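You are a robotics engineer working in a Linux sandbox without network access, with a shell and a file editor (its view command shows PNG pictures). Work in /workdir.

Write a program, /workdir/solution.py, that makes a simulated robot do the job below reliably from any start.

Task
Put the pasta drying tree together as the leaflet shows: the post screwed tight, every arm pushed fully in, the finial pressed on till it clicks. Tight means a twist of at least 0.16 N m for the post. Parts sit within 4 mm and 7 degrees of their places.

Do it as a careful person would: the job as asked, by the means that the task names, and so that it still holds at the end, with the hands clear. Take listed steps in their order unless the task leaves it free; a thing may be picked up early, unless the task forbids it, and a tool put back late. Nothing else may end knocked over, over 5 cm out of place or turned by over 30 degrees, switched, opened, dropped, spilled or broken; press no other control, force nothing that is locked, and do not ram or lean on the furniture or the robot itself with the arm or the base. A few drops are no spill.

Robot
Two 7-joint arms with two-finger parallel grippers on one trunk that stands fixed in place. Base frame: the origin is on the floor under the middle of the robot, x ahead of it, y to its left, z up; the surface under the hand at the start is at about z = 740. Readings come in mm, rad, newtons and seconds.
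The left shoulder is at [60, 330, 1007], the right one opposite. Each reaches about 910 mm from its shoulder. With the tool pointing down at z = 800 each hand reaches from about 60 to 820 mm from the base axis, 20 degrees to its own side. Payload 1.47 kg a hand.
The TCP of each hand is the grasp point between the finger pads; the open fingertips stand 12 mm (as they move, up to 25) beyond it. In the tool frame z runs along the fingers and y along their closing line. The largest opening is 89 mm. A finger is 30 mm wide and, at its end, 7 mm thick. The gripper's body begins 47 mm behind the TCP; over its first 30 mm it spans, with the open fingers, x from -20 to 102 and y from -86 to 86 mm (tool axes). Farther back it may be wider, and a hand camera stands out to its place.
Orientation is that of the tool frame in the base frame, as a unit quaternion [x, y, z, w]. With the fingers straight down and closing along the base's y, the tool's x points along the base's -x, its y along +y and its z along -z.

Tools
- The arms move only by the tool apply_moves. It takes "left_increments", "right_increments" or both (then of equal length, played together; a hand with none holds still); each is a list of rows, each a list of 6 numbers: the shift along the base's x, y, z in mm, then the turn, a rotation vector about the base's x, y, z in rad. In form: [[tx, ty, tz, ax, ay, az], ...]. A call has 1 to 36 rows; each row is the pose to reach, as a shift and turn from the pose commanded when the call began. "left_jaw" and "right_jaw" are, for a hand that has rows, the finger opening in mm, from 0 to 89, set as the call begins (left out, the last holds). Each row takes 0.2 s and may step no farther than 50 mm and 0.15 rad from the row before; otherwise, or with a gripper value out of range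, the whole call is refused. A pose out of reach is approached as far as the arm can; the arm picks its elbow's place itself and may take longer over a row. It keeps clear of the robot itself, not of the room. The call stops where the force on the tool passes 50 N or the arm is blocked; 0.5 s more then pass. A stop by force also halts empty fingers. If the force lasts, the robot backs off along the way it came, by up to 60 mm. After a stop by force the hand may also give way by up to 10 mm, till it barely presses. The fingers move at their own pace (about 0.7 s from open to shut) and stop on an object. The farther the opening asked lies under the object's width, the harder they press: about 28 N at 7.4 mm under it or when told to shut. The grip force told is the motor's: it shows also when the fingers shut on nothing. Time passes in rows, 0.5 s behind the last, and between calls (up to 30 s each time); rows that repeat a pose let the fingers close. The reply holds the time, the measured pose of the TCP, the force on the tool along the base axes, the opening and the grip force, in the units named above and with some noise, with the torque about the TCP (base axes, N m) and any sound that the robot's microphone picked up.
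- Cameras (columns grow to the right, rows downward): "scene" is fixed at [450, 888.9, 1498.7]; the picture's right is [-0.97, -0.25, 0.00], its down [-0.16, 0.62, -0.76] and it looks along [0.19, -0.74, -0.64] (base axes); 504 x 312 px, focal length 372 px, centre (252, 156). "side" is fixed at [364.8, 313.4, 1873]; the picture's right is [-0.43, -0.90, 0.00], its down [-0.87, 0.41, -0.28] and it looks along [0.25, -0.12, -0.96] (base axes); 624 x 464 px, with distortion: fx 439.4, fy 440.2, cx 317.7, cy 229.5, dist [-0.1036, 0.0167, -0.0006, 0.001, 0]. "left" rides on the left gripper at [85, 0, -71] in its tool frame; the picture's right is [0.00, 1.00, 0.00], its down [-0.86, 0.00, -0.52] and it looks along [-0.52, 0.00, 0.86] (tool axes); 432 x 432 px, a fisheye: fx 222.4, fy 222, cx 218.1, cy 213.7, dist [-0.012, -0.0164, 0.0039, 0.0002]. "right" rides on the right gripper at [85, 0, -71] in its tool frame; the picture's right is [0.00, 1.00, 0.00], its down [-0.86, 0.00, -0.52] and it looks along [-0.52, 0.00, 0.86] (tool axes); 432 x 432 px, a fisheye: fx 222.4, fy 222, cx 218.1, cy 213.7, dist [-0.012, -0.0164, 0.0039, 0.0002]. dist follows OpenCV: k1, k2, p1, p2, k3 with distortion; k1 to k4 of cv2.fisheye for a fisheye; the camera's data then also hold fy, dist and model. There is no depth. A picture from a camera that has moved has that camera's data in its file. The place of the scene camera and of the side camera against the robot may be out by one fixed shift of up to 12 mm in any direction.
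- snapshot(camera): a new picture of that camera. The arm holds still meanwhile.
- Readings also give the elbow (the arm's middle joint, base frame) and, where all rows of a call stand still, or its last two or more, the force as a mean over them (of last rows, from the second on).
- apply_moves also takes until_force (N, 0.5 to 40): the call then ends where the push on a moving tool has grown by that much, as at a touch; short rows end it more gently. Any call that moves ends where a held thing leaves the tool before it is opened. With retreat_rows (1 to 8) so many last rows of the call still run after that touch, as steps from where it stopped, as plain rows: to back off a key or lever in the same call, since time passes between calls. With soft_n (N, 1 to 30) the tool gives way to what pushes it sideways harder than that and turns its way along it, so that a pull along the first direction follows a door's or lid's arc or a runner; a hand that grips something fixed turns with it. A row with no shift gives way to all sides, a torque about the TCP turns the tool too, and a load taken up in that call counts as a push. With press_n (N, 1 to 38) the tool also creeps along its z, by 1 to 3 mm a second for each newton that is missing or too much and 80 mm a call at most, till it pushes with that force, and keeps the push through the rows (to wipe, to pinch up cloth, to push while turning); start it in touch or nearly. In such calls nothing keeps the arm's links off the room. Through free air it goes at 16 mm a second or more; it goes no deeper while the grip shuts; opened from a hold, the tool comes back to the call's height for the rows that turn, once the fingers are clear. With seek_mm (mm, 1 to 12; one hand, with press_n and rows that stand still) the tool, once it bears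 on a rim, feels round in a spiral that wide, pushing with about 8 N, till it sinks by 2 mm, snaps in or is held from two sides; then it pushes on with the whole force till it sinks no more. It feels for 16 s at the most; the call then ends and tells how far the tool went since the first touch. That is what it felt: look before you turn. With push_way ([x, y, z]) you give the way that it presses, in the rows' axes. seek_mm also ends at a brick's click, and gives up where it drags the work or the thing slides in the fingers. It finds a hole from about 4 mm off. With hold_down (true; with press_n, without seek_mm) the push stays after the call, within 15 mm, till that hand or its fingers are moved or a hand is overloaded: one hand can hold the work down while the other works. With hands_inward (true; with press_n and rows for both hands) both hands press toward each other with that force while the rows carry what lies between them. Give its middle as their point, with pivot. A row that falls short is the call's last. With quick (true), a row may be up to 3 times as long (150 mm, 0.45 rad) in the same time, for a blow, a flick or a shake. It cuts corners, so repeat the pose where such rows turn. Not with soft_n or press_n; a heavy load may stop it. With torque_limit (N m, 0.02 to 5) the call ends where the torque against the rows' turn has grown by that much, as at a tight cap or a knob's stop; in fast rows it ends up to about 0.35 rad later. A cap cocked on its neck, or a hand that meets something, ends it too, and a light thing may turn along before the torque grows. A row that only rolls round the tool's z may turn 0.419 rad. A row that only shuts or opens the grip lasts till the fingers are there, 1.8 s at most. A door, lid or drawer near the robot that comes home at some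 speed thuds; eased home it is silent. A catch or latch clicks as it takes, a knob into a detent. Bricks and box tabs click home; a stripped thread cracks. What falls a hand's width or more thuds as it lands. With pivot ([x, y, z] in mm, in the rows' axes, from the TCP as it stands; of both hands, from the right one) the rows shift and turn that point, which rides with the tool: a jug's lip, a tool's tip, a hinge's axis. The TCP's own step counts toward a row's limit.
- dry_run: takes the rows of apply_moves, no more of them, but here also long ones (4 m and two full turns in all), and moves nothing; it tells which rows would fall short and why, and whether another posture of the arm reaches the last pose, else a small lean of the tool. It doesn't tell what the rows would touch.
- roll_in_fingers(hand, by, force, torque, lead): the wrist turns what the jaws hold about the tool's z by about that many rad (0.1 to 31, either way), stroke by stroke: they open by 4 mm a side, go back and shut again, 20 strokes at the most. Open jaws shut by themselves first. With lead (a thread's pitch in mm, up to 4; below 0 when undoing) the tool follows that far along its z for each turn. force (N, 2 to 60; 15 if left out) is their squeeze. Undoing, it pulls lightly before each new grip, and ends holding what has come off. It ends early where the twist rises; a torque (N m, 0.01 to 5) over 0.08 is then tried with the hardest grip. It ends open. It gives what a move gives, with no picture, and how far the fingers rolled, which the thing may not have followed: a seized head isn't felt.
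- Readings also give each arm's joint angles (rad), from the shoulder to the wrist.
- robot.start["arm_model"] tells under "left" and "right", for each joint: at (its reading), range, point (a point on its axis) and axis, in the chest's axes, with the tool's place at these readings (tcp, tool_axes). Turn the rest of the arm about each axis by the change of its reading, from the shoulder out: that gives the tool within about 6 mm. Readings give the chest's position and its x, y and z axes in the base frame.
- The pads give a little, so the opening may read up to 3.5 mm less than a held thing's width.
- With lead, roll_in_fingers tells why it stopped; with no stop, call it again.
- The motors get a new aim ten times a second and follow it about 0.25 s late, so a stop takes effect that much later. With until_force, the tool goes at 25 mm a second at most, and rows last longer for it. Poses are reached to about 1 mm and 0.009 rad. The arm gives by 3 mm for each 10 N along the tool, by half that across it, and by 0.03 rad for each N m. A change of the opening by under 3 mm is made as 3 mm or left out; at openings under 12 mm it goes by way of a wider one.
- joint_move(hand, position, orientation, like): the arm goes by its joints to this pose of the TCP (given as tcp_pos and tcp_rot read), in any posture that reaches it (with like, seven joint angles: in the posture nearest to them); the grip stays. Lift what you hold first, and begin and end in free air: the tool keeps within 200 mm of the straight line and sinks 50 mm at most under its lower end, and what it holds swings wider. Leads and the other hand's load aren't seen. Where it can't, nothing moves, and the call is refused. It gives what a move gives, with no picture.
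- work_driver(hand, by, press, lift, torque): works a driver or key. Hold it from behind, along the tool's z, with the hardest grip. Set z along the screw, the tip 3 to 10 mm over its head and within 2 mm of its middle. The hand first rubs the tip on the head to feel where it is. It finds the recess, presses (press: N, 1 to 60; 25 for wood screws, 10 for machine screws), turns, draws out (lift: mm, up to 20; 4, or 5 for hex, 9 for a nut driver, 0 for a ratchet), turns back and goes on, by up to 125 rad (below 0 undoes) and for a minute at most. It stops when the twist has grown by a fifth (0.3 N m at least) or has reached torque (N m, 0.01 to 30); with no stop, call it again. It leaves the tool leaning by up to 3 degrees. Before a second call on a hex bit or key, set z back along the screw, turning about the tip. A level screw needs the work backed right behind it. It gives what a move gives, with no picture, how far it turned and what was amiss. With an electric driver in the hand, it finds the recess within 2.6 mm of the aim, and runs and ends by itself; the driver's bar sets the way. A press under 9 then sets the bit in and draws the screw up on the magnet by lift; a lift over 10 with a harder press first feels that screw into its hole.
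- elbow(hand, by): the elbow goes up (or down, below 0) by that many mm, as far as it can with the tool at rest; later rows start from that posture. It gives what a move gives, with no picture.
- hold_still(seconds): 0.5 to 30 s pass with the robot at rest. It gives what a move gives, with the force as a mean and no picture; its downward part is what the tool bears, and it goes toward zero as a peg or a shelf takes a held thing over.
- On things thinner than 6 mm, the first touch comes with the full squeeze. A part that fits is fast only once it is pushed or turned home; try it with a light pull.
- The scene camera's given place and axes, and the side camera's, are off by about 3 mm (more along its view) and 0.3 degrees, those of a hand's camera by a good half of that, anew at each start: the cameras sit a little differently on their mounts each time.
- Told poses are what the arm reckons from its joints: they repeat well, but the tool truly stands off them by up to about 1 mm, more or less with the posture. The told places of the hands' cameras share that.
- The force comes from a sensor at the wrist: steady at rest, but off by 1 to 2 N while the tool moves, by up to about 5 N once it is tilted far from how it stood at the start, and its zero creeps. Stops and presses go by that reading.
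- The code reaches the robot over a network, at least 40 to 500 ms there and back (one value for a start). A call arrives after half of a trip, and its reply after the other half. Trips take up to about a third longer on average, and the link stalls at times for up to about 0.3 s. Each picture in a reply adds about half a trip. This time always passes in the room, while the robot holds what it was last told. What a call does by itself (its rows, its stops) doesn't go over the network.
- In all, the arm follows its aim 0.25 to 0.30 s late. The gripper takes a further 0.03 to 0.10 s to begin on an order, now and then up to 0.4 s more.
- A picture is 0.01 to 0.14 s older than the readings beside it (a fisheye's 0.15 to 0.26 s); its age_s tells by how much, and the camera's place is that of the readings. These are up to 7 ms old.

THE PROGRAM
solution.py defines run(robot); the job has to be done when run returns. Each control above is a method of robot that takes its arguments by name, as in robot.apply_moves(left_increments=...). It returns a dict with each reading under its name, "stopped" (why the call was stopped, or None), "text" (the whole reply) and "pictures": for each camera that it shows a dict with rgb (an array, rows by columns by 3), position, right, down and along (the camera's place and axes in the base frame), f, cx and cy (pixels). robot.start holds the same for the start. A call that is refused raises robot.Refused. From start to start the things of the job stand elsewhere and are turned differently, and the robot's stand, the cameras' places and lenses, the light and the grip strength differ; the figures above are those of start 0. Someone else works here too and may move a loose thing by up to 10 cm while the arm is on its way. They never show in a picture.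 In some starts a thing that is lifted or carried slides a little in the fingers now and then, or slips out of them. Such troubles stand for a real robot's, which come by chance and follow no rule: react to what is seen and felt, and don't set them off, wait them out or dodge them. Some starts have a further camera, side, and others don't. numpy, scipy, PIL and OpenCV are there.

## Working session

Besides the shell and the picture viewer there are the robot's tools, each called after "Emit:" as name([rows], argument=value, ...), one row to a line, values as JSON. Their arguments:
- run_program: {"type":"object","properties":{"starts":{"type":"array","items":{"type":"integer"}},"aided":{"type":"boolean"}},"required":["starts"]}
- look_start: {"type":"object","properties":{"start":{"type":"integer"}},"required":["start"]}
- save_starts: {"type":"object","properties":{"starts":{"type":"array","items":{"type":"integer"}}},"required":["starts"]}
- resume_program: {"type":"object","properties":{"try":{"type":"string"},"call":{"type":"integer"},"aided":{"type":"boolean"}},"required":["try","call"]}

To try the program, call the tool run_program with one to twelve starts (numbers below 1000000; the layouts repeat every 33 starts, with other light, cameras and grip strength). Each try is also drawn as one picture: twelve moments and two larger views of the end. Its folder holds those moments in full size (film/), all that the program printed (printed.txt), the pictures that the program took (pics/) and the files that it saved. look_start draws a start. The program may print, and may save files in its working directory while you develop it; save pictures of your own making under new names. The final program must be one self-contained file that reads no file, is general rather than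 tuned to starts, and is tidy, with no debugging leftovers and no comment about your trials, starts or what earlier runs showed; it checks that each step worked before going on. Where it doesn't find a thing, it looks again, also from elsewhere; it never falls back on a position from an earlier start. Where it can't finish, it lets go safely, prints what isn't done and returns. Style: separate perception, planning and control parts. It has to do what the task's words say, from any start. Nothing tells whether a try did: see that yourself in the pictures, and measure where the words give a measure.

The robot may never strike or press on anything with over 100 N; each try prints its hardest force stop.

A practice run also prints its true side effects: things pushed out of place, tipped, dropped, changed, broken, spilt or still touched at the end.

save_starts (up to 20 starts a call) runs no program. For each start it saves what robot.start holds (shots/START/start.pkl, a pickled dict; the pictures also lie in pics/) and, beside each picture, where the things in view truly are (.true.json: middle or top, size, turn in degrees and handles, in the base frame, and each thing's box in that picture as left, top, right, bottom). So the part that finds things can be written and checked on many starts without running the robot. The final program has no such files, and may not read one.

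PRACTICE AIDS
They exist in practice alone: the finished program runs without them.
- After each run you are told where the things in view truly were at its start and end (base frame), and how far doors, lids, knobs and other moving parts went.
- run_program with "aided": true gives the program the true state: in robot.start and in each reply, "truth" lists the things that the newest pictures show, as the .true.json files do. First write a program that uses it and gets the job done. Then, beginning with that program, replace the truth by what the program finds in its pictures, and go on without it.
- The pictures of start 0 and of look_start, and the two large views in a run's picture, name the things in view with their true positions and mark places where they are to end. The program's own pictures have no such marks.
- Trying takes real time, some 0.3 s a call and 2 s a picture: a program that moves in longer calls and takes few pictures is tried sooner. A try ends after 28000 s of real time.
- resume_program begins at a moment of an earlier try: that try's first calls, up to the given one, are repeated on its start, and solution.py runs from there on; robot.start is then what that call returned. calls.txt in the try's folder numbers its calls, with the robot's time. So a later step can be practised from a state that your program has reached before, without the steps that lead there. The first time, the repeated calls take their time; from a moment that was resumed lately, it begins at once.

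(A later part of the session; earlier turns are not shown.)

```bash
cd /workdir; cat src/e_task.py | head -400
```

```text
# =============================================================================
# The job
# =============================================================================

TIGHT, TIGHTENING = 0.22, 0.27      # N m: the least twist to accept, and the twist to go for
VIEWPOINTS = np.array([(600, 430, 1150), (600, -430, 1150), (650, 120, 1230), (650, -120, 1230),
                       (330, 60, 1230), (330, 500, 1100), (330, -500, 1100)], float)
GOLDEN_ANGLE = np.pi * (3 - np.sqrt(5))


class Job:
    """The leaflet's steps in their order: post, head, arms from low to high, finial."""

    def __init__(self, robot):
        readings = dict(robot.start)
        self.robot, self.world = robot, World()
        self.hands = left, right = [Hand(robot, side, readings) for side in SIDES]
        left.other, right.other = right, left
        self.eyes = Eyes(robot, self.hands, self.world)
        self.planner = Planner(self.world)
        self.room_known = self.tight = self.clicked = self.checked = False
        self.to_turn = 0.0          # what the post still has to be turned, at the most
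        self.proud = []             # fitted arms that stand out
        self.station = None

    # ---- the order of work --------------------------------------------------

    def steps_left(self):
        world = self.world
        arms = len(world.fitted_arms())
        steps = [("the post is not on the base", self.stand_post, world.post.state == "fitted"),
                 ("the post is not screwed tight", self.screw_post, self.tight),
                 ("the head is not on the post", self.fit_head, world.head.state == "fitted"),
                 ("an arm is not pushed fully in", self.push_arm, not self.proud),
                 (f"only {arms} of {len(world.arms)} arms are in", self.fit_arm, arms == len(world.arms)),
                 ("the arms have not been looked over", self.look_over, self.checked),
                 ("the finial is not on the head", self.fit_finial, world.finial.state == "fitted"),
                 ("the finial has not clicked", self.press_finial, self.clicked)]
        return [(lack, step) for lack, step, done in steps if not done]

    def work(self):
        in_a_row = in_all = 0
        while self.steps_left() and in_a_row < 10 and in_all < 40:
            try:
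                if in_a_row or not self.room_known:
                    self.take_stock(put_down=in_a_row % 2 == 0)
                self.steps_left()[0][1]()
                in_a_row = 0
            except Setback as setback:
                print(f"Setback: {setback}.")
                in_a_row, in_all = in_a_row + 1, in_all + 1

    def finish(self):
        """Leave nothing in the hands, take them away, and say how far the job got."""
        for action, _, hand in itertools.product((Hand.withdraw, self.put_down, self.park), range(2), self.hands):
            try:
                action(hand)
            except Setback as setback:
                print(f"While clearing up: {setback}.")
        lacks = [lack for lack, _ in self.steps_left()]
        print("Not done: " + "; ".join(lacks) + "." if lacks else "The tree is put together.")

    # ---- getting about and looking ------------------------------------------

    def travel(self, hand, joints):
        hand.withdraw()
        if not hand.other.stays and joints is not hand.lookout:
            self.park(hand.other)
        route = self.planner.travel(hand, joints)
        if route is None:
            raise Setback(f"the {hand.side} arm has no clear way")
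        for posture in route:
            hand.go_by_joints(posture)

    def park(self, hand):
        hand.withdraw()
        if not hand.parked:
            self.travel(hand, hand.lookout)

    def go_to(self, hand, path, what):
        """Bring a hand to where a path begins."""
        if path is None:
            raise Setback(f"the {hand.side} hand has no way to {what}")
        self.travel(hand, path.first)

    def way_over_tree(self, height, tilts=(0.0,)):
        """The hand that comes down best on the tree to this height, and its path."""
        self.require(self.world.base)
        for hand in self.hands:
            self.put_down(hand)
        ways = [(path.cost + 4 * tilt, hand, path) for hand in self.hands for tilt in tilts
                if (path := self.planner.way_from_above(hand, height, tilt=tilt))]
        if not ways:
            raise Setback("no hand gets over the tree")
        return min(ways, key=lambda way: way[0])[1:]

    def come_over_tree(self, hand, path):
        """Go to where a path down on the tree begins and centre there; returns where it then ends."""
        world, planned = self.world, self.world.base.pose.foot
        self.travel(hand, path.first)
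        hand.set_jaw(62)
        view = self.eyes.hand_view(hand)
        self.eyes.follow(view, world.base)
        if world.head.state == "fitted":
            self.eyes.measure_head(view, [3 * X, 3 * Y])
        positions = path.positions + world.base.pose.foot - planned
        hand.move(path.rotation, positions[STAGE])
        hand.way_out = [hand.aim]
        return positions[GOAL]

    def take_stock(self, put_down):
        """Take the empty hands back and see where everything is, from more places if need be."""
        world, self.station = self.world, None
        for hand in self.hands:
            hand.withdraw()
        for hand in sorted(self.hands, key=lambda hand: self.planner.travel(hand, hand.lookout) is None):
            if not hand.part:
                self.park(hand)
        if self.room_known:
            views = [self.eyes.hand_view(hand) for hand in self.hands]
        else:
            views, self.room_known = self.eyes.learn_room(), True
        self.eyes.confirm(views)
        lost = [part for part in world.kit if part.pose is None]
        if not any(self.eyes.search(views) for views in itertools.chain([views], self.further_views())):
            for part in world.kit:
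                part.astray |= part.pose is None
        if world.fitted_arms() and world.base.pose is not None:
            self.eyes.measure_arms(views)
        for part in lost:
            if part.astray and part.pose is not None and part is not world.base and part.state == "loose":
                self.inspect(part)
        for hand in self.hands if put_down else ():
            self.put_down(hand)

    def look_from(self, *spots):
        """Views down from these spots, by a hand that gets to all of them; none if there is no such hand."""
        for hand in sorted(self.hands, key=lambda hand: (hand.stays, length(hand.arm.shoulder - spots[0]))):
            if all(self.planner.way_to_view(hand, spot) for spot in spots):
                views = []
                for spot in spots:
                    self.go_to(hand, self.planner.way_to_view(hand, spot), "a viewpoint")
                    views.append(self.eyes.hand_view(hand))
                return views
        return []

    def further_views(self):
        for camera in ("scene", "side"):
            if camera in self.robot.start["pictures"]:
                yield [self.eyes.fixed_view(camera)]
        yield from filter(None, map(self.look_from, VIEWPOINTS))

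    def inspect(self, part):
        """Look from two sides at a part that has gone astray, for it may lie on something."""
        across = Y if part.pose.upright else unit(np.cross(UP, part.pose.axis))
        for height in (190, 280, 460):
            over = at_height(part.middle, TABLE + height)
            if views := self.look_from(over + 0.29 * height * across, over - 0.29 * height * across):
                return self.eyes.triangulate(views, part)

    @staticmethod
    def require(part):
        if part.pose is None:
            raise Setback(f"the {part.shape.name} cannot be found")

    # ---- handling parts -----------------------------------------------------

    def close_on(self, grasp, drag=None):
        """Come down on a loose part, measuring it on the way, and shut the jaws on it."""
        hand, part, hold, path = grasp.hand, grasp.part, grasp.hold, grasp.path
        self.planner.tries[hand, part, hold] += 1
        self.travel(hand, path.first)
        hand.set_jaw(hold.opening)
        for place in (STAGE, HOVER) if length(path.positions[HOVER] - hand.position) > 35 else (HOVER,):
            if place == HOVER:
                hand.advance(path.rotation, path.positions[HOVER])
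            self.eyes.follow(self.eyes.hand_view(hand), part)
            path = self.planner.way_to_take(hand, part, hold, drag, only=path.index)
            if path is None or length(turn_vector(path.rotation @ hand.rotation.T)) > 0.4:
                raise Setback(f"the {part.shape.name} has to be taken in another way")
        hand.move(path.rotation, path.positions[HOVER])
        hand.way_out.append(hand.aim)
        goal = path.positions[GOAL]
        if hand.feel(goal, 4, (0, 4)) and length(hand.position - goal) > 3:
            part.doubted = True
            raise Setback(f"the fingers touched something on their way to the {part.shape.name}")
        hand.grip(hold.width, part.shape.name)

    def take(self, grasp):
        hand, part = grasp.hand, grasp.part
        self.close_on(grasp)
        hand.in_hand = tip_first(part.shape, grasp.hold.centred(part.pose.seen_from(hand.rotation, hand.position)))
        hand.part, part.state, part.astray = part, "held", False
        hand.way_out[1:] = [(hand.aim[0], hand.aim[1] + 18 * UP)]
        hand.withdraw()

    @staticmethod
    def leave(hand, pose, state, path):
        """Open the jaws and go away from a part that has been put in its place."""
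        hand.part.pose, hand.part.state = pose, state
        hand.way_out = [(hand.aim[0], hand.position + spot - path.positions[GOAL])
                        for spot in path.positions[:GOAL:-1]]
        hand.release()
        hand.withdraw()

    def put_down(self, hand, keep_clear=None):
        """Put what the hand carries in a free place."""
        if hand.part:
            path, pose = self.planner.way_to_rest(hand, hand.part, hand.in_hand, keep_clear or self.tree_disc())
            self.go_to(hand, path, f"a free place for the {hand.part.shape.name}")
            hand.advance(path.rotation, path.positions[HOVER])
            hand.feel(path.positions[GOAL] - 6 * UP, 3, (0, 12))
            self.leave(hand, pose, "loose", path)

    def tree_disc(self):
        base = self.world.base.pose
        return [] if base is None else [at_height(base.foot, BASE.radius + 70)]

    def shift(self, parts, keep_clear):
        """Move one of these loose parts out of these discs (x, y, radius), to where it can be taken for fitting."""
        planner, hands = self.planner, [hand for hand in self.hands if not hand.part]
        for part in parts:
            if grasp := planner.grasp(part, "shift", hands,
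                                      lambda hand, in_hand: planner.way_to_rest(hand, part, in_hand, keep_clear)[0]):
                self.take(grasp)
                return self.put_down(grasp.hand, keep_clear)
        raise Setback(f"the {parts[0].shape.name} is out of reach")

    def fetch(self, part, onward):
        """Get a part into a hand, held so that onward(hand, in_hand) finds a way; returns the hand."""
        self.require(part)
        for hand in self.hands:
            if hand.part is part and onward(hand, hand.in_hand):
                return hand
            self.put_down(hand)
        grasp = self.planner.grasp(part, "fit", self.hands, onward)
        if grasp is None:
            self.shift([part], self.tree_disc())
            grasp = self.planner.grasp(part, "fit", self.hands, onward)
        if grasp is None:
            raise Setback(f"the {part.shape.name} cannot be brought to its place")
        self.take(grasp)
        return grasp.hand

    def bring_over(self, part, height, depth):
        """Bring a part over a pin this long on the tree's axis; returns the hand and its path."""
        world = self.world

        def way(hand, in_hand):
            return self.planner.way_to_set(hand, part.shape, in_hand, Pose(world.on_axis(height), UP), depth)

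        self.require(world.base)
        hand = self.fetch(part, way)
        path = way(hand, hand.in_hand)
        self.go_to(hand, path, "the top of the tree")
        self.eyes.follow(self.eyes.hand_view(hand), world.base)
        hand.move(*tool_pose(hand.in_hand, Pose(world.on_axis(hand.held_pose.foot[2]), UP), hand.aim[0][:, 1]))
        hand.way_out = [hand.aim]
        return hand, path

    def hover(self, hand, foot):
        """Hold the carried part upright with its foot here, and see how it sits; returns the view."""
        hand.move(*tool_pose(hand.in_hand, Pose(foot, UP), hand.aim[0][:, 1]))
        view = self.eyes.hand_view(hand)
        self.eyes.measure_held(hand, view)
        return view

    @staticmethod
    def push_in(hand, seat, depth, force):
        """Slide the held part along its axis into a seat this deep; returns how far short it stops."""
        rotation, position = tool_pose(hand.in_hand, seat, hand.aim[0][:, 1])
        hand.move(rotation, position + max(hand.short_of(seat), depth + 4) * seat.axis)
        hand.feel(position - 8 * seat.axis, force, (0, 12), (depth + 4, depth + 13))
        return hand.short_of(seat)

    def find_pin(self, hand, height, depth, spacing, count):
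        """Lower the held part over a pin, at spots ever farther from the measured one; tells whether it went on."""
        for index in range(count):
            spot = self.world.on_axis(height) + spacing * np.sqrt(index) * level(GOLDEN_ANGLE * index)
            short = self.push_in(hand, Pose(spot, UP), depth, 4)
            if short < -3.5:
                raise Setback(f"the {hand.part.shape.name} has gone down beside its pin")
            if short < depth - 4:
                self.world.place_tree(spot)
                return True
        hand.shift(8 * UP)
        return False

    def stack(self, part, height, depth):
        """Set a part over a pin this long on the tree's axis; returns the hand and its path."""
        world = self.world
        hand, path = self.bring_over(part, height, depth)
        for spacing in (1.0, 1.3, 1.8):
            self.eyes.follow(self.hover(hand, world.on_axis(height + depth + 28)), world.base)
            if self.find_pin(hand, height, depth, spacing, 10):
                return hand, path
        raise Setback(f"the {part.shape.name} does not go onto its pin")

    @staticmethod
    def touch_top(hand, goal):
        """Feel down with shut fingers; returns how far over the goal they touch, or None."""
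        hand.set_jaw(0)
        return hand.position[2] - goal[2] if hand.feel(goal - 5 * UP, 3, (0, 18)) else None

    # ---- the base and the post ----------------------------------------------

    def place_base(self):
        """Slide the base by its stud to where both hands reach over it."""
        world = self.world
        for _ in range(5):
            self.require(world.base)
            site, blockers, usable = plan_site(world, np.array([hand.arm.shoulder for hand in self.hands]))
            drag = site - world.base.pose.foot
            if not usable:
                raise Setback("there is no place for the base that both hands reach")
            if length(drag) < 1:
                return
            for hand in self.hands:
                self.put_down(hand)
            if blockers:
                track = np.linspace(world.base.pose.foot, site, 8)
                self.shift(blockers, [at_height(spot, BASE.radius + 50) for spot in track])
                continue
            grasp = self.planner.grasp(world.base, "shift", self.hands, drag=drag)
            if grasp is None:
                raise Setback("the base is out of reach")
            hand = grasp.hand
            self.close_on(grasp, drag)
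            start = hand.position
            try:
                hand.move(hand.aim[0], hand.aim[1] + site - world.base.pose.foot, pace=0.3)
            finally:
                moved = hand.position - start
                hand.way_out = [(rotation, position + moved) for rotation, position in hand.way_out[:1]]
                world.place_tree(world.base.pose.foot + moved)
            hand.withdraw()
            self.eyes.follow(self.eyes.hand_view(hand), world.base)
        raise Setback("the base does not come to a good place")

    def stand_post(self):
        world = self.world
        self.place_base()
        hand, path = self.stack(world.post, BASE_TOP + THREAD_LENGTH, STUD_LENGTH - THREAD_LENGTH)
        self.leave(hand, Pose(world.on_axis(BASE_TOP + THREAD_LENGTH), UP), "fitted", path)
        self.to_turn = 2 * np.pi * (THREAD_TURNS + 0.3)

    def screw_post(self):
        """Run the post down its thread, then tighten it while the other hand holds the base down."""
        world = self.world
        hand, path = self.way_over_tree(SHOULDER + 10)
        goal = self.come_over_tree(hand, path)
        try:
            if hand.feel(goal, 5):
                raise Setback("the fingers touched something on their way to the post")
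            self.run_down(hand)
            world.place_tree(hand.position)
            self.tighten(hand)
        finally:
            hand.way_out = [(hand.aim[0], at_height(hand.position, path.positions[STAGE, 2]))]
        hand.withdraw()
        hand.way_out = [hand.aim]
        proud = self.touch_top(hand, world.on_axis(SHOULDER + TENON_LENGTH + fingertip(0)))
        hand.withdraw()
        if proud is None or proud > THREAD_LENGTH / 2:
            self.to_turn = 2 * np.pi * THREAD_TURNS
            raise Setback("the post is not down on the base")
        self.tight = True

    def grip_post(self, hand):
        try:
            hand.grip(2 * POST.radius, "post")
        except Setback:
            if hand.opening < 15:
                self.world.post.lose()
            raise

    def run_down(self, hand):
        """Turn the post in long strokes. The base is free and turns along once the post is down."""
        while self.to_turn > 0:
            hand.roll(hand.roll_room(1))
            self.grip_post(hand)
            hand.shift(-UP)
            stroke = hand.roll_room(-1)
            if hand.roll(-stroke):
                raise Setback("the post does not turn")
            self.to_turn -= stroke
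            hand.release()

    def tighten(self, hand):
        helper = hand.other
        away = heading_of(hand.position - helper.arm.shoulder)
        hand.roll(np.clip((away + 0.3 - heading_of(hand.rotation[:, 0])) % (2 * np.pi), 0.9, hand.roll_room(1)))
        hand.busy = True
        path = self.planner.way_to_brace(helper)
        helper.set_jaw(0)
        self.go_to(helper, path, "the rim of the base")
        helper.advance(path.rotation, path.positions[HOVER])
        if not helper.feel(path.positions[GOAL] - 8 * UP, 3, (0, 10)):
            raise Setback("the base is not felt under the fingers")
        helper.press(-UP, 15, hold_down=True)
```

```bash
cd /workdir; cat src/e_task.py | tail -n +401; cat dev/hooks.py
```

```text
        for _ in range(9):
            slack, start = hand.torque[2], hand.rotation
            self.grip_post(hand)
            hand.roll(-0.8, step=0.04, torque_limit=TIGHTENING)
            twist = abs(hand.torque[2] - slack)
            hand.release()
            if twist >= TIGHT:
                print(f"The post is tight, at {twist:.2f} N m.")
                helper.withdraw()
                return
            hand.roll(turn_vector(start @ hand.rotation.T)[2])
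        self.to_turn = 2 * np.pi * THREAD_TURNS
        raise Setback("the post does not get tight")

    # ---- the head and the arms ----------------------------------------------

    def fit_head(self):
        world = self.world
        hand, path = self.stack(world.head, SHOULDER, TENON_LENGTH)
        if abs(hand.held_pose.foot[2] - SHOULDER) > 3:
            hand.press(-UP, 12)
        if hand.held_pose.foot[2] - SHOULDER > 4:
            raise Setback("the head does not go all the way down")
        self.leave(hand, Pose(world.on_axis(SHOULDER), UP), "fitted", path)

    def fit_arm(self):
        """Fit an arm to the lowest empty hole, and look whether it is fully in."""
        world = self.world
        self.require(world.base)
        holes = sorted(set(range(len(world.arms))) - {arm.hole for arm in world.fitted_arms()})
        hand = self.fetch_arm(holes)
        arm, path = hand.part, self.face_hole(hand, hand.in_hand, holes[0])
        home = self.insert_arm(hand, holes[0])
        arm.hole = holes[0]
        self.proud.append(arm)
        self.leave(hand, world.arm_pose(arm.hole), "fitted", path)
        world.turn_head(world.hole_heading)
        protrusion = self.eyes.protrusion([self.eyes.hand_view(hand)], arm)
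        if protrusion is None:
            self.miss(arm)
        if home and protrusion < 2.5:
            self.proud.remove(arm)
        print(f"Arm {arm.hole + 1} is in its hole.")

    def miss(self, arm):
        self.proud = [other for other in self.proud if other is not arm]
        arm.lose()
        raise Setback("an arm has not stayed in its hole")

    def fetch_arm(self, holes):
        """Get an arm into a hand and settle which hand holds the head; returns the hand with the arm."""
        world, planner = self.world, self.planner
        for _ in range(4):
            for hand in self.hands:
                if hand.part:
                    self.station = planner.station(hand, hand.in_hand, holes)
                    if self.station:
                        return hand
                    self.put_down(hand)
            arms = [arm for arm in world.parts("loose") if arm.shape is DOWEL]
            if not arms:
                raise Setback("no further arm can be found")
            if station := self.station:
                hand = station.holder.other
                own = [arm for arm in arms if arm.middle[1] * np.sign(hand.arm.shoulder[1]) > 0]
                if grasp := self.best_arm(own, hand, lambda *held: planner.way_to_hole(*held, holes[0], station)):
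                    self.take(grasp)
                    return hand
                self.leave_station()
            grasps = [grasp for hand in self.hands if (grasp := self.best_arm(arms, hand))]
            for grasp in sorted(grasps, key=lambda grasp: grasp.cost):
                if planner.station(grasp.hand, tip_first(DOWEL, grasp.hold.in_hand()), holes):
                    self.take(grasp)
                    break
            else:
                self.shift(arms, self.tree_disc())
        raise Setback("no arm can be brought to the head")

    def best_arm(self, arms, hand, onward=None):
        grasps = [self.planner.grasp(arm, "fit", [hand], onward) for arm in arms]
        return min(filter(None, grasps), key=lambda grasp: grasp.cost, default=None)

    def leave_station(self):
        self.station = None
        for hand in self.hands:
            hand.withdraw()

    def face_hole(self, hand, in_hand, hole):
        """Bring the hand before the head, and have the other turn a hole toward it; returns the way in."""
        world, station, holder = self.world, self.station, hand.other
        path = self.planner.way_to_hole(hand, in_hand, hole, station)
        self.go_to(hand, path, "the head")
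        if not holder.busy:
            hand.busy = True
            self.come_over_tree(holder, station.holder_path)
            if holder.feel(world.on_axis(holder_height(world)), 4):
                raise Setback("the fingers touched something on their way to the head")
            holder.busy = True
        if world.hole_heading is None:
            self.find_holes(hand)
        self.turn_head(wrap(station.heading - world.hole_heading - HOLE_ANGLES[hole]))
        return path

    def find_holes(self, hand):
        """Look at the bare head from the side, turning it if its holes do not show well."""
        heading = self.station.heading
        hand.advance(hand.aim[0], hand.aim[1] - 110 * level(heading) + 25 * UP)
        for _ in range(4):
            view = self.eyes.hand_view(hand)
            self.eyes.measure_head(view, [2 * level(heading + np.pi / 2)])
            if self.eyes.measure_holes(view):
                return hand.withdraw()
            self.turn_head(1.2)
        raise Setback("the holes in the head cannot be made out")

    def turn_head(self, angle):
        """Turn the head on its tenon. The holder ends as it began, and presses the tree onto the table."""
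        world, holder = self.world, self.station.holder
        holder.release()
        self.eyes.measure_head(self.eyes.hand_view(holder), [2 * X, 2 * Y])
        holder.move(self.station.holder_path.rotation, world.on_axis(holder_height(world)))
        top = holder.way_out[0][1][2]
        try:
            run_up = np.sign(angle) * min(abs(angle), holder.roll_room(-np.sign(angle)))
            holder.roll(-run_up)
            holder.grip(2 * HEAD.radius, "head")
            start = holder.rotation
            holder.roll(angle, step=0.2)
            if world.hole_heading is not None:
                world.turn_head(world.hole_heading + heading_of(holder.rotation[:, 0]) - heading_of(start[:, 0]))
            if abs(angle - run_up) > 0.05:
                holder.release()
                holder.roll(run_up - angle)
                holder.grip(2 * HEAD.radius, "head")
        finally:
            holder.way_out = [(holder.aim[0], at_height(holder.position, top))]
        holder.shift(-2.5 * UP)

    def insert_arm(self, hand, hole):
        """Push the held arm into a hole; tells whether it went to the bottom.

        If it meets the rim it has slid in the fingers: it is measured anew, then tried higher and lower.
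        """
        world, eyes = self.world, self.eyes

        def stand_off(gap):
            seat = world.arm_pose(hole)
            return tool_pose(hand.in_hand, seat.shifted((HOLE_DEPTH + gap) * seat.axis), hand.aim[0][:, 1])

        hand.advance(*stand_off(45))
        for attempt, pitch in enumerate((0, 0, -0.024, 0.024, -0.048, 0.048, -0.072)):
            if attempt < 2:
                hand.move(*stand_off(12), pace=0.4)
                view = eyes.hand_view(hand)
                eyes.measure_head(view, [2 * np.cross(UP, world.arm_pose(hole).axis)])
                eyes.measure_held(hand, view, touched=attempt > 0)
                rise, measured = attempt * eyes.measure_hole(view, hole), hand.in_hand
            hand.in_hand = measured.turned(pitch * Y, ARM_GRIP)
            seat = world.arm_pose(hole).shifted(rise * UP)
            short = self.push_in(hand, seat, HOLE_DEPTH, 5)
            if 3 < short < HOLE_DEPTH - 6:
                hand.press(-seat.axis, 7)
                short = hand.short_of(seat)
            if short < 10:
                return -6.5 < short < 3
            if short > HOLE_DEPTH - 6 and attempt == 0:
                hand.in_hand = hand.in_hand.shifted((HOLE_DEPTH - short) * hand.in_hand.axis)
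            hand.way_out[1:] = [stand_off(12)]
        raise Setback("the arm does not go into its hole")

    def push_arm(self):
        """Push home an arm that stands out, with shut fingers on its end."""
        world, arm = self.world, self.proud[0]
        self.require(world.base)
        if not (self.station and self.planner.way_to_hole(self.station.holder.other, PUSHING, arm.hole, self.station)):
            self.leave_station()
            stations = [self.planner.station(hand, PUSHING, [arm.hole]) for hand in self.hands]
            self.station = min(filter(None, stations), key=lambda station: station.cost, default=None)
        if self.station is None:
            raise Setback("the arm that stands out cannot be reached")
        hand = self.station.holder.other
        hand.set_jaw(0)
        path = self.face_hole(hand, PUSHING, arm.hole)
        if self.eyes.protrusion([self.eyes.hand_view(hand)], arm) is None:
            self.miss(arm)
        rotation, position = tool_pose(PUSHING, world.arm_pose(arm.hole), path.rotation[:, 1])
        outward, position = level(heading_of(arm.pose.axis)), position - ARM_DROOP * DOWEL.length * UP
        hand.advance(rotation, position + 30 * outward)
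        touched = hand.feel(position - 6 * outward, 5, (0, 14))
        if touched and (hand.position - position) @ outward > 2:
            hand.press(-outward, 7)
        short = (hand.position - position) @ outward
        hand.withdraw()
        if not touched or short > 3:
            raise Setback("the arm does not go fully in")
        self.proud.remove(arm)

    def look_over(self):
        """See from above that every arm is still fully in."""
        world, eyes = self.world, self.eyes
        self.require(world.base)
        self.leave_station()
        for hand in self.hands:
            self.put_down(hand)
            hand.set_jaw(0)
        over = world.on_axis(HEAD_TOP + 200)
        views = self.look_from(over + 35 * Y, over - 35 * Y) or self.look_from(over - 80 * X)
        if not views:
            raise Setback("no hand gets over the tree to look at it")
        eyes.follow(views[0], world.base)
        eyes.measure_arms(views)
        for arm in world.fitted_arms():
            protrusion = eyes.protrusion(views, arm)
            if protrusion is None:
                self.miss(arm)
            if protrusion > 1.8:
                self.proud.append(arm)
        self.checked = True

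    # ---- the finial ---------------------------------------------------------

    def fit_finial(self):
        self.leave_station()
        for hand in self.hands:
            hand.clicked = False
        hand, path = self.bring_over(self.world.finial, HEAD_TOP, PEG_LENGTH)
        self.find_peg(hand)
        self.press_till_click(hand, (10, 14, 18))
        self.leave(hand, Pose(self.world.on_axis(HEAD_TOP), UP), "fitted", path)

    def find_peg(self, hand):
        """Set the finial on its peg, which is measured with the finial held beside it."""
        world = self.world
        for spacing in (0.4, 0.5, 0.7):
            beside = world.on_axis(HEAD_TOP + PEG_LENGTH + 20) - 45 * level(heading_of(hand.rotation[:, 0]))
            self.eyes.measure_head(self.hover(hand, beside), [3 * X, 3 * Y], above=140)
            if self.find_pin(hand, HEAD_TOP, PEG_LENGTH, spacing, 20):
                return
        raise Setback("the finial does not go onto its peg")

    def press_till_click(self, hand, forces):
        for force in forces:
            if not hand.clicked:
                hand.press(-UP, force)
        if hand.clicked:
            print("The finial has clicked.")
            self.clicked, self.checked = True, False

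    def press_finial(self):
        """Press on the ball with shut fingers, harder than the grip could."""
        finial = self.world.finial
        hand, path = self.way_over_tree(HEAD_TOP + FINIAL.length + fingertip(0), (0.0, 0.15, 0.3))
        proud = self.touch_top(hand, self.come_over_tree(hand, path))
        if proud is None:
            finial.lose()
        elif proud > PEG_LENGTH - 2:
            finial.state, finial.pose = "loose", finial.pose.shifted(proud * UP)
        if finial.state != "fitted":
            raise Setback("the finial is not on its peg")
        self.press_till_click(hand, (18, 25, 32, 38))
        hand.withdraw()
        if not self.clicked:
            raise Setback("the finial does not click")


def run(robot):
    job = Job(robot)
    try:
        job.work()
    finally:
        job.finish()
# dev hooks: log, record, replay.  /workdir/dev/resume.json = {"try":..., "call":...} replays that try's replies first
import pickle as _pk, json as _js, os as _os, time as _tm, traceback as _tb, functools as _ft
np.set_printoptions(precision=1, suppress=True, linewidth=220)
_T={}; _N=[0]; _clock=[0]
import builtins as _bi
_LOG=[None]
def _L(*a):
    if _LOG[0] is None: _LOG[0]=open(_T.get('logfile','log.txt'),'w')
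    _bi.print(f'[{_N[0]} {_clock[0]:.0f}]',*a,flush=True,file=_LOG[0])
def print(*a,**k):
    _L('>>>',*a)
    if not str(a[0]).startswith('Arm '): _bi.print(*a,**k)
class _Rec:
    def __init__(s,robot,replay=None,upto=None):
        s.r=robot; s.old=[]; s.f=open('rec.pkl','wb') if robot else None
        s.Refused=robot.Refused if robot else type('Refused',(Exception,),{})
        if replay:
            with open(f'/workdir/runs/{replay}/rec.pkl','rb') as f:
                try:
                    while True: s.old.append(_pk.load(f))
                except EOFError: pass
            s.start=s.old.pop(0)
            if upto is not None: s.old=[o for o in s.old if o[3]<=upto]
        else: s.start=robot.start
        if s.f: _pk.dump(s.start,s.f)
        s.note(s.start)
    def note(s,r):
        _clock[0]=r.get('clock',_clock[0])
        if r.get('truth'): _T['all']=r['truth']
    def __getattr__(s,name):
        def call(**k):
            if s.old:
                n0,k0,r,_N[0]=s.old.pop(0)
                if n0!=name: raise SystemExit(f'replay diverged at {_N[0]}: {n0} vs {name}')
            elif s.r is None: raise SystemExit('replay ended')
            else:
                try: r=getattr(s.r,name)(**k); _N[0]+=1
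                except s.Refused as e: r=str(e)
            if s.f: _pk.dump((name,k,r,_N[0]),s.f); s.f.flush()
            if isinstance(r,str): _L('REFUSED',name,r,{a:np.array(b) for a,b in k.items() if 'incr' not in a}); raise s.Refused(r)
            s.note(r)
            h=k.get('hand') or k.get('camera') or ('left' if 'left_increments' in k else 'right')
            if name=='snapshot': _L('  snap',h); _T['pic']=r['pictures'][h]
            else: _L(' ',h[0].upper(),'J' if name=='joint_move' else len(k[h+'_increments']),np.array(r[h+'_tcp_pos']),'F',np.array(r[h+'_contact_force']),'Tz',r[h+'_ft_torque'][2],'w',r[h+'_gripper_width'],*[f'{a[:6]}={b}' for a,b in k.items() if a in('until_force','press_n','seek_mm','torque_limit')],'STOP '+r['stopped'][:70] if r['stopped'] else '','HEARD '+str(r['heard']) if r.get('heard') else '',
                *(['Jerr',np.abs(np.array(r[h+'_joint angles'])-k['like']).max().round(2)] if name=='joint_move' else []))
            return r
        return call
_NAME={'base':'round tree base','post':'post','head':'drilled head','finial':'ball finial','arm':'dowel arm'}
def _err(shape,pose):
    c=pose.point(19 if shape is BASE else shape.length/2); C=[np.array(t['centre']) for t in _T.get('all',[]) if t['name']==_NAME[shape.name]]
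    return '' if not C else 'ERR '+str(min((c-x for x in C),key=length))
def _wrap(owner,name,after):
    f=owner[name] if isinstance(owner,dict) else getattr(owner,name)
    def g(*a,**k):
        r=f(*a,**k); after(r,*a,**k); return r
    owner.__setitem__(name,g) if isinstance(owner,dict) else setattr(owner,name,staticmethod(g) if isinstance(owner.__dict__[name],staticmethod) else g)
_quiet=[0]
def _fp(r,views,shape,pose,ways,pivot=None,span=None):
    if _T.get('show'): _T['show'](_N[0],views,shape,pose,r)
    if not _quiet[0]: _L('    fit',shape.name,'share %.2f'%r[1],'moved',r[0].foot-pose.foot,'turn %.1f'%np.degrees(length(r[0].axis-pose.axis)),'at',r[0].foot,_err(shape,r[0]))
_wrap(globals(),'fit_part',_fp)
_find=find_parts
def find_parts(views,shape,spots,height,lying,count=1):
    _quiet[0]+=1; r=_find(views,shape,spots,height,lying,count); _quiet[0]-=1
    _L('    find',shape.name,round(height),*[f'| {s:.2f} {p.point(shape.length/2)[:2]} {_err(shape,p)}' for s,p in r]); return r
_wrap(globals(),'fit_hole',lambda r,v,p,k,h:_L('    hole',k,'turn %.1f rise %.1f share %.2f'%(np.degrees(r[0]-h),r[1],r[2])))
_wrap(globals(),'find_hole_pattern',lambda r,*a:_L('    pattern %.0f margin %.2f'%(np.degrees(r[0]),r[1]),[t['yaw']+180 for t in _T.get('all',[]) if 'head' in t['name']]))
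_wrap(globals(),'find_mount_error',lambda r,*a:_L('    mount',r[0],'%.2f'%r[1]))
_wrap(globals(),'find_table_edges',lambda r,*a:_L('    edges',np.array(r)))
_wrap(globals(),'find_leaflet',lambda r,*a:_L('    leaflet',r))
_wrap(globals(),'find_arm_pattern',lambda r,v,w:_L('    armpattern %.0f was %.0f'%(np.degrees(r[0]),np.degrees(w.hole_heading)%360),r[1]))
_wrap(globals(),'plan_site',lambda r,w,s:_L('site',w.base.pose.foot,'->',r[0],[p.shape.name for p in r[1]],r[2]))
_wrap(Eyes,'protrusion',lambda r,s,v,a:_L('    protrusion',a.hole,r and round(r,1)))
_wrap(Eyes,'triangulate',lambda r,s,v,p:_L('    triangulated',p.shape.name,p.middle,p.pose.axis*100,_err(p.shape,p.pose)))
_wrap(Job,'touch_top',lambda r,*a:_L('    proud',r))
_wrap(Job,'push_in',lambda r,h,*a:_L('    short %.1f'%r,h.part.shape.name))
def _before(owner,name,say):
    f=getattr(owner,name)
    def g(*a,**k): _L(*say(*a,**k)); return f(*a,**k)
    setattr(owner,name,g)
_before(Job,'close_on',lambda s,g,drag=None:('GRASP',g.hand.side,g.part.shape.name,g.part.middle,'tilt',g.hold.tilt,'drop',g.hold.drop,'sense',g.hold.sense,'cost %.1f'%g.cost))
for _n in('take_stock','stand_post','screw_post','fit_head','fit_arm','push_arm','fit_finial','press_finial','look_over','inspect','finish','tighten','shift'): _before(Job,_n,lambda s,*a,_n=_n,**k:('==',_n))
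_run=run
def run(robot):
    cfg=_js.load(open('/workdir/dev/resume.json')) if 'arm_model' not in robot.start else {}
    _run(_Rec(robot,cfg.get('try'),cfg.get('call')))
```

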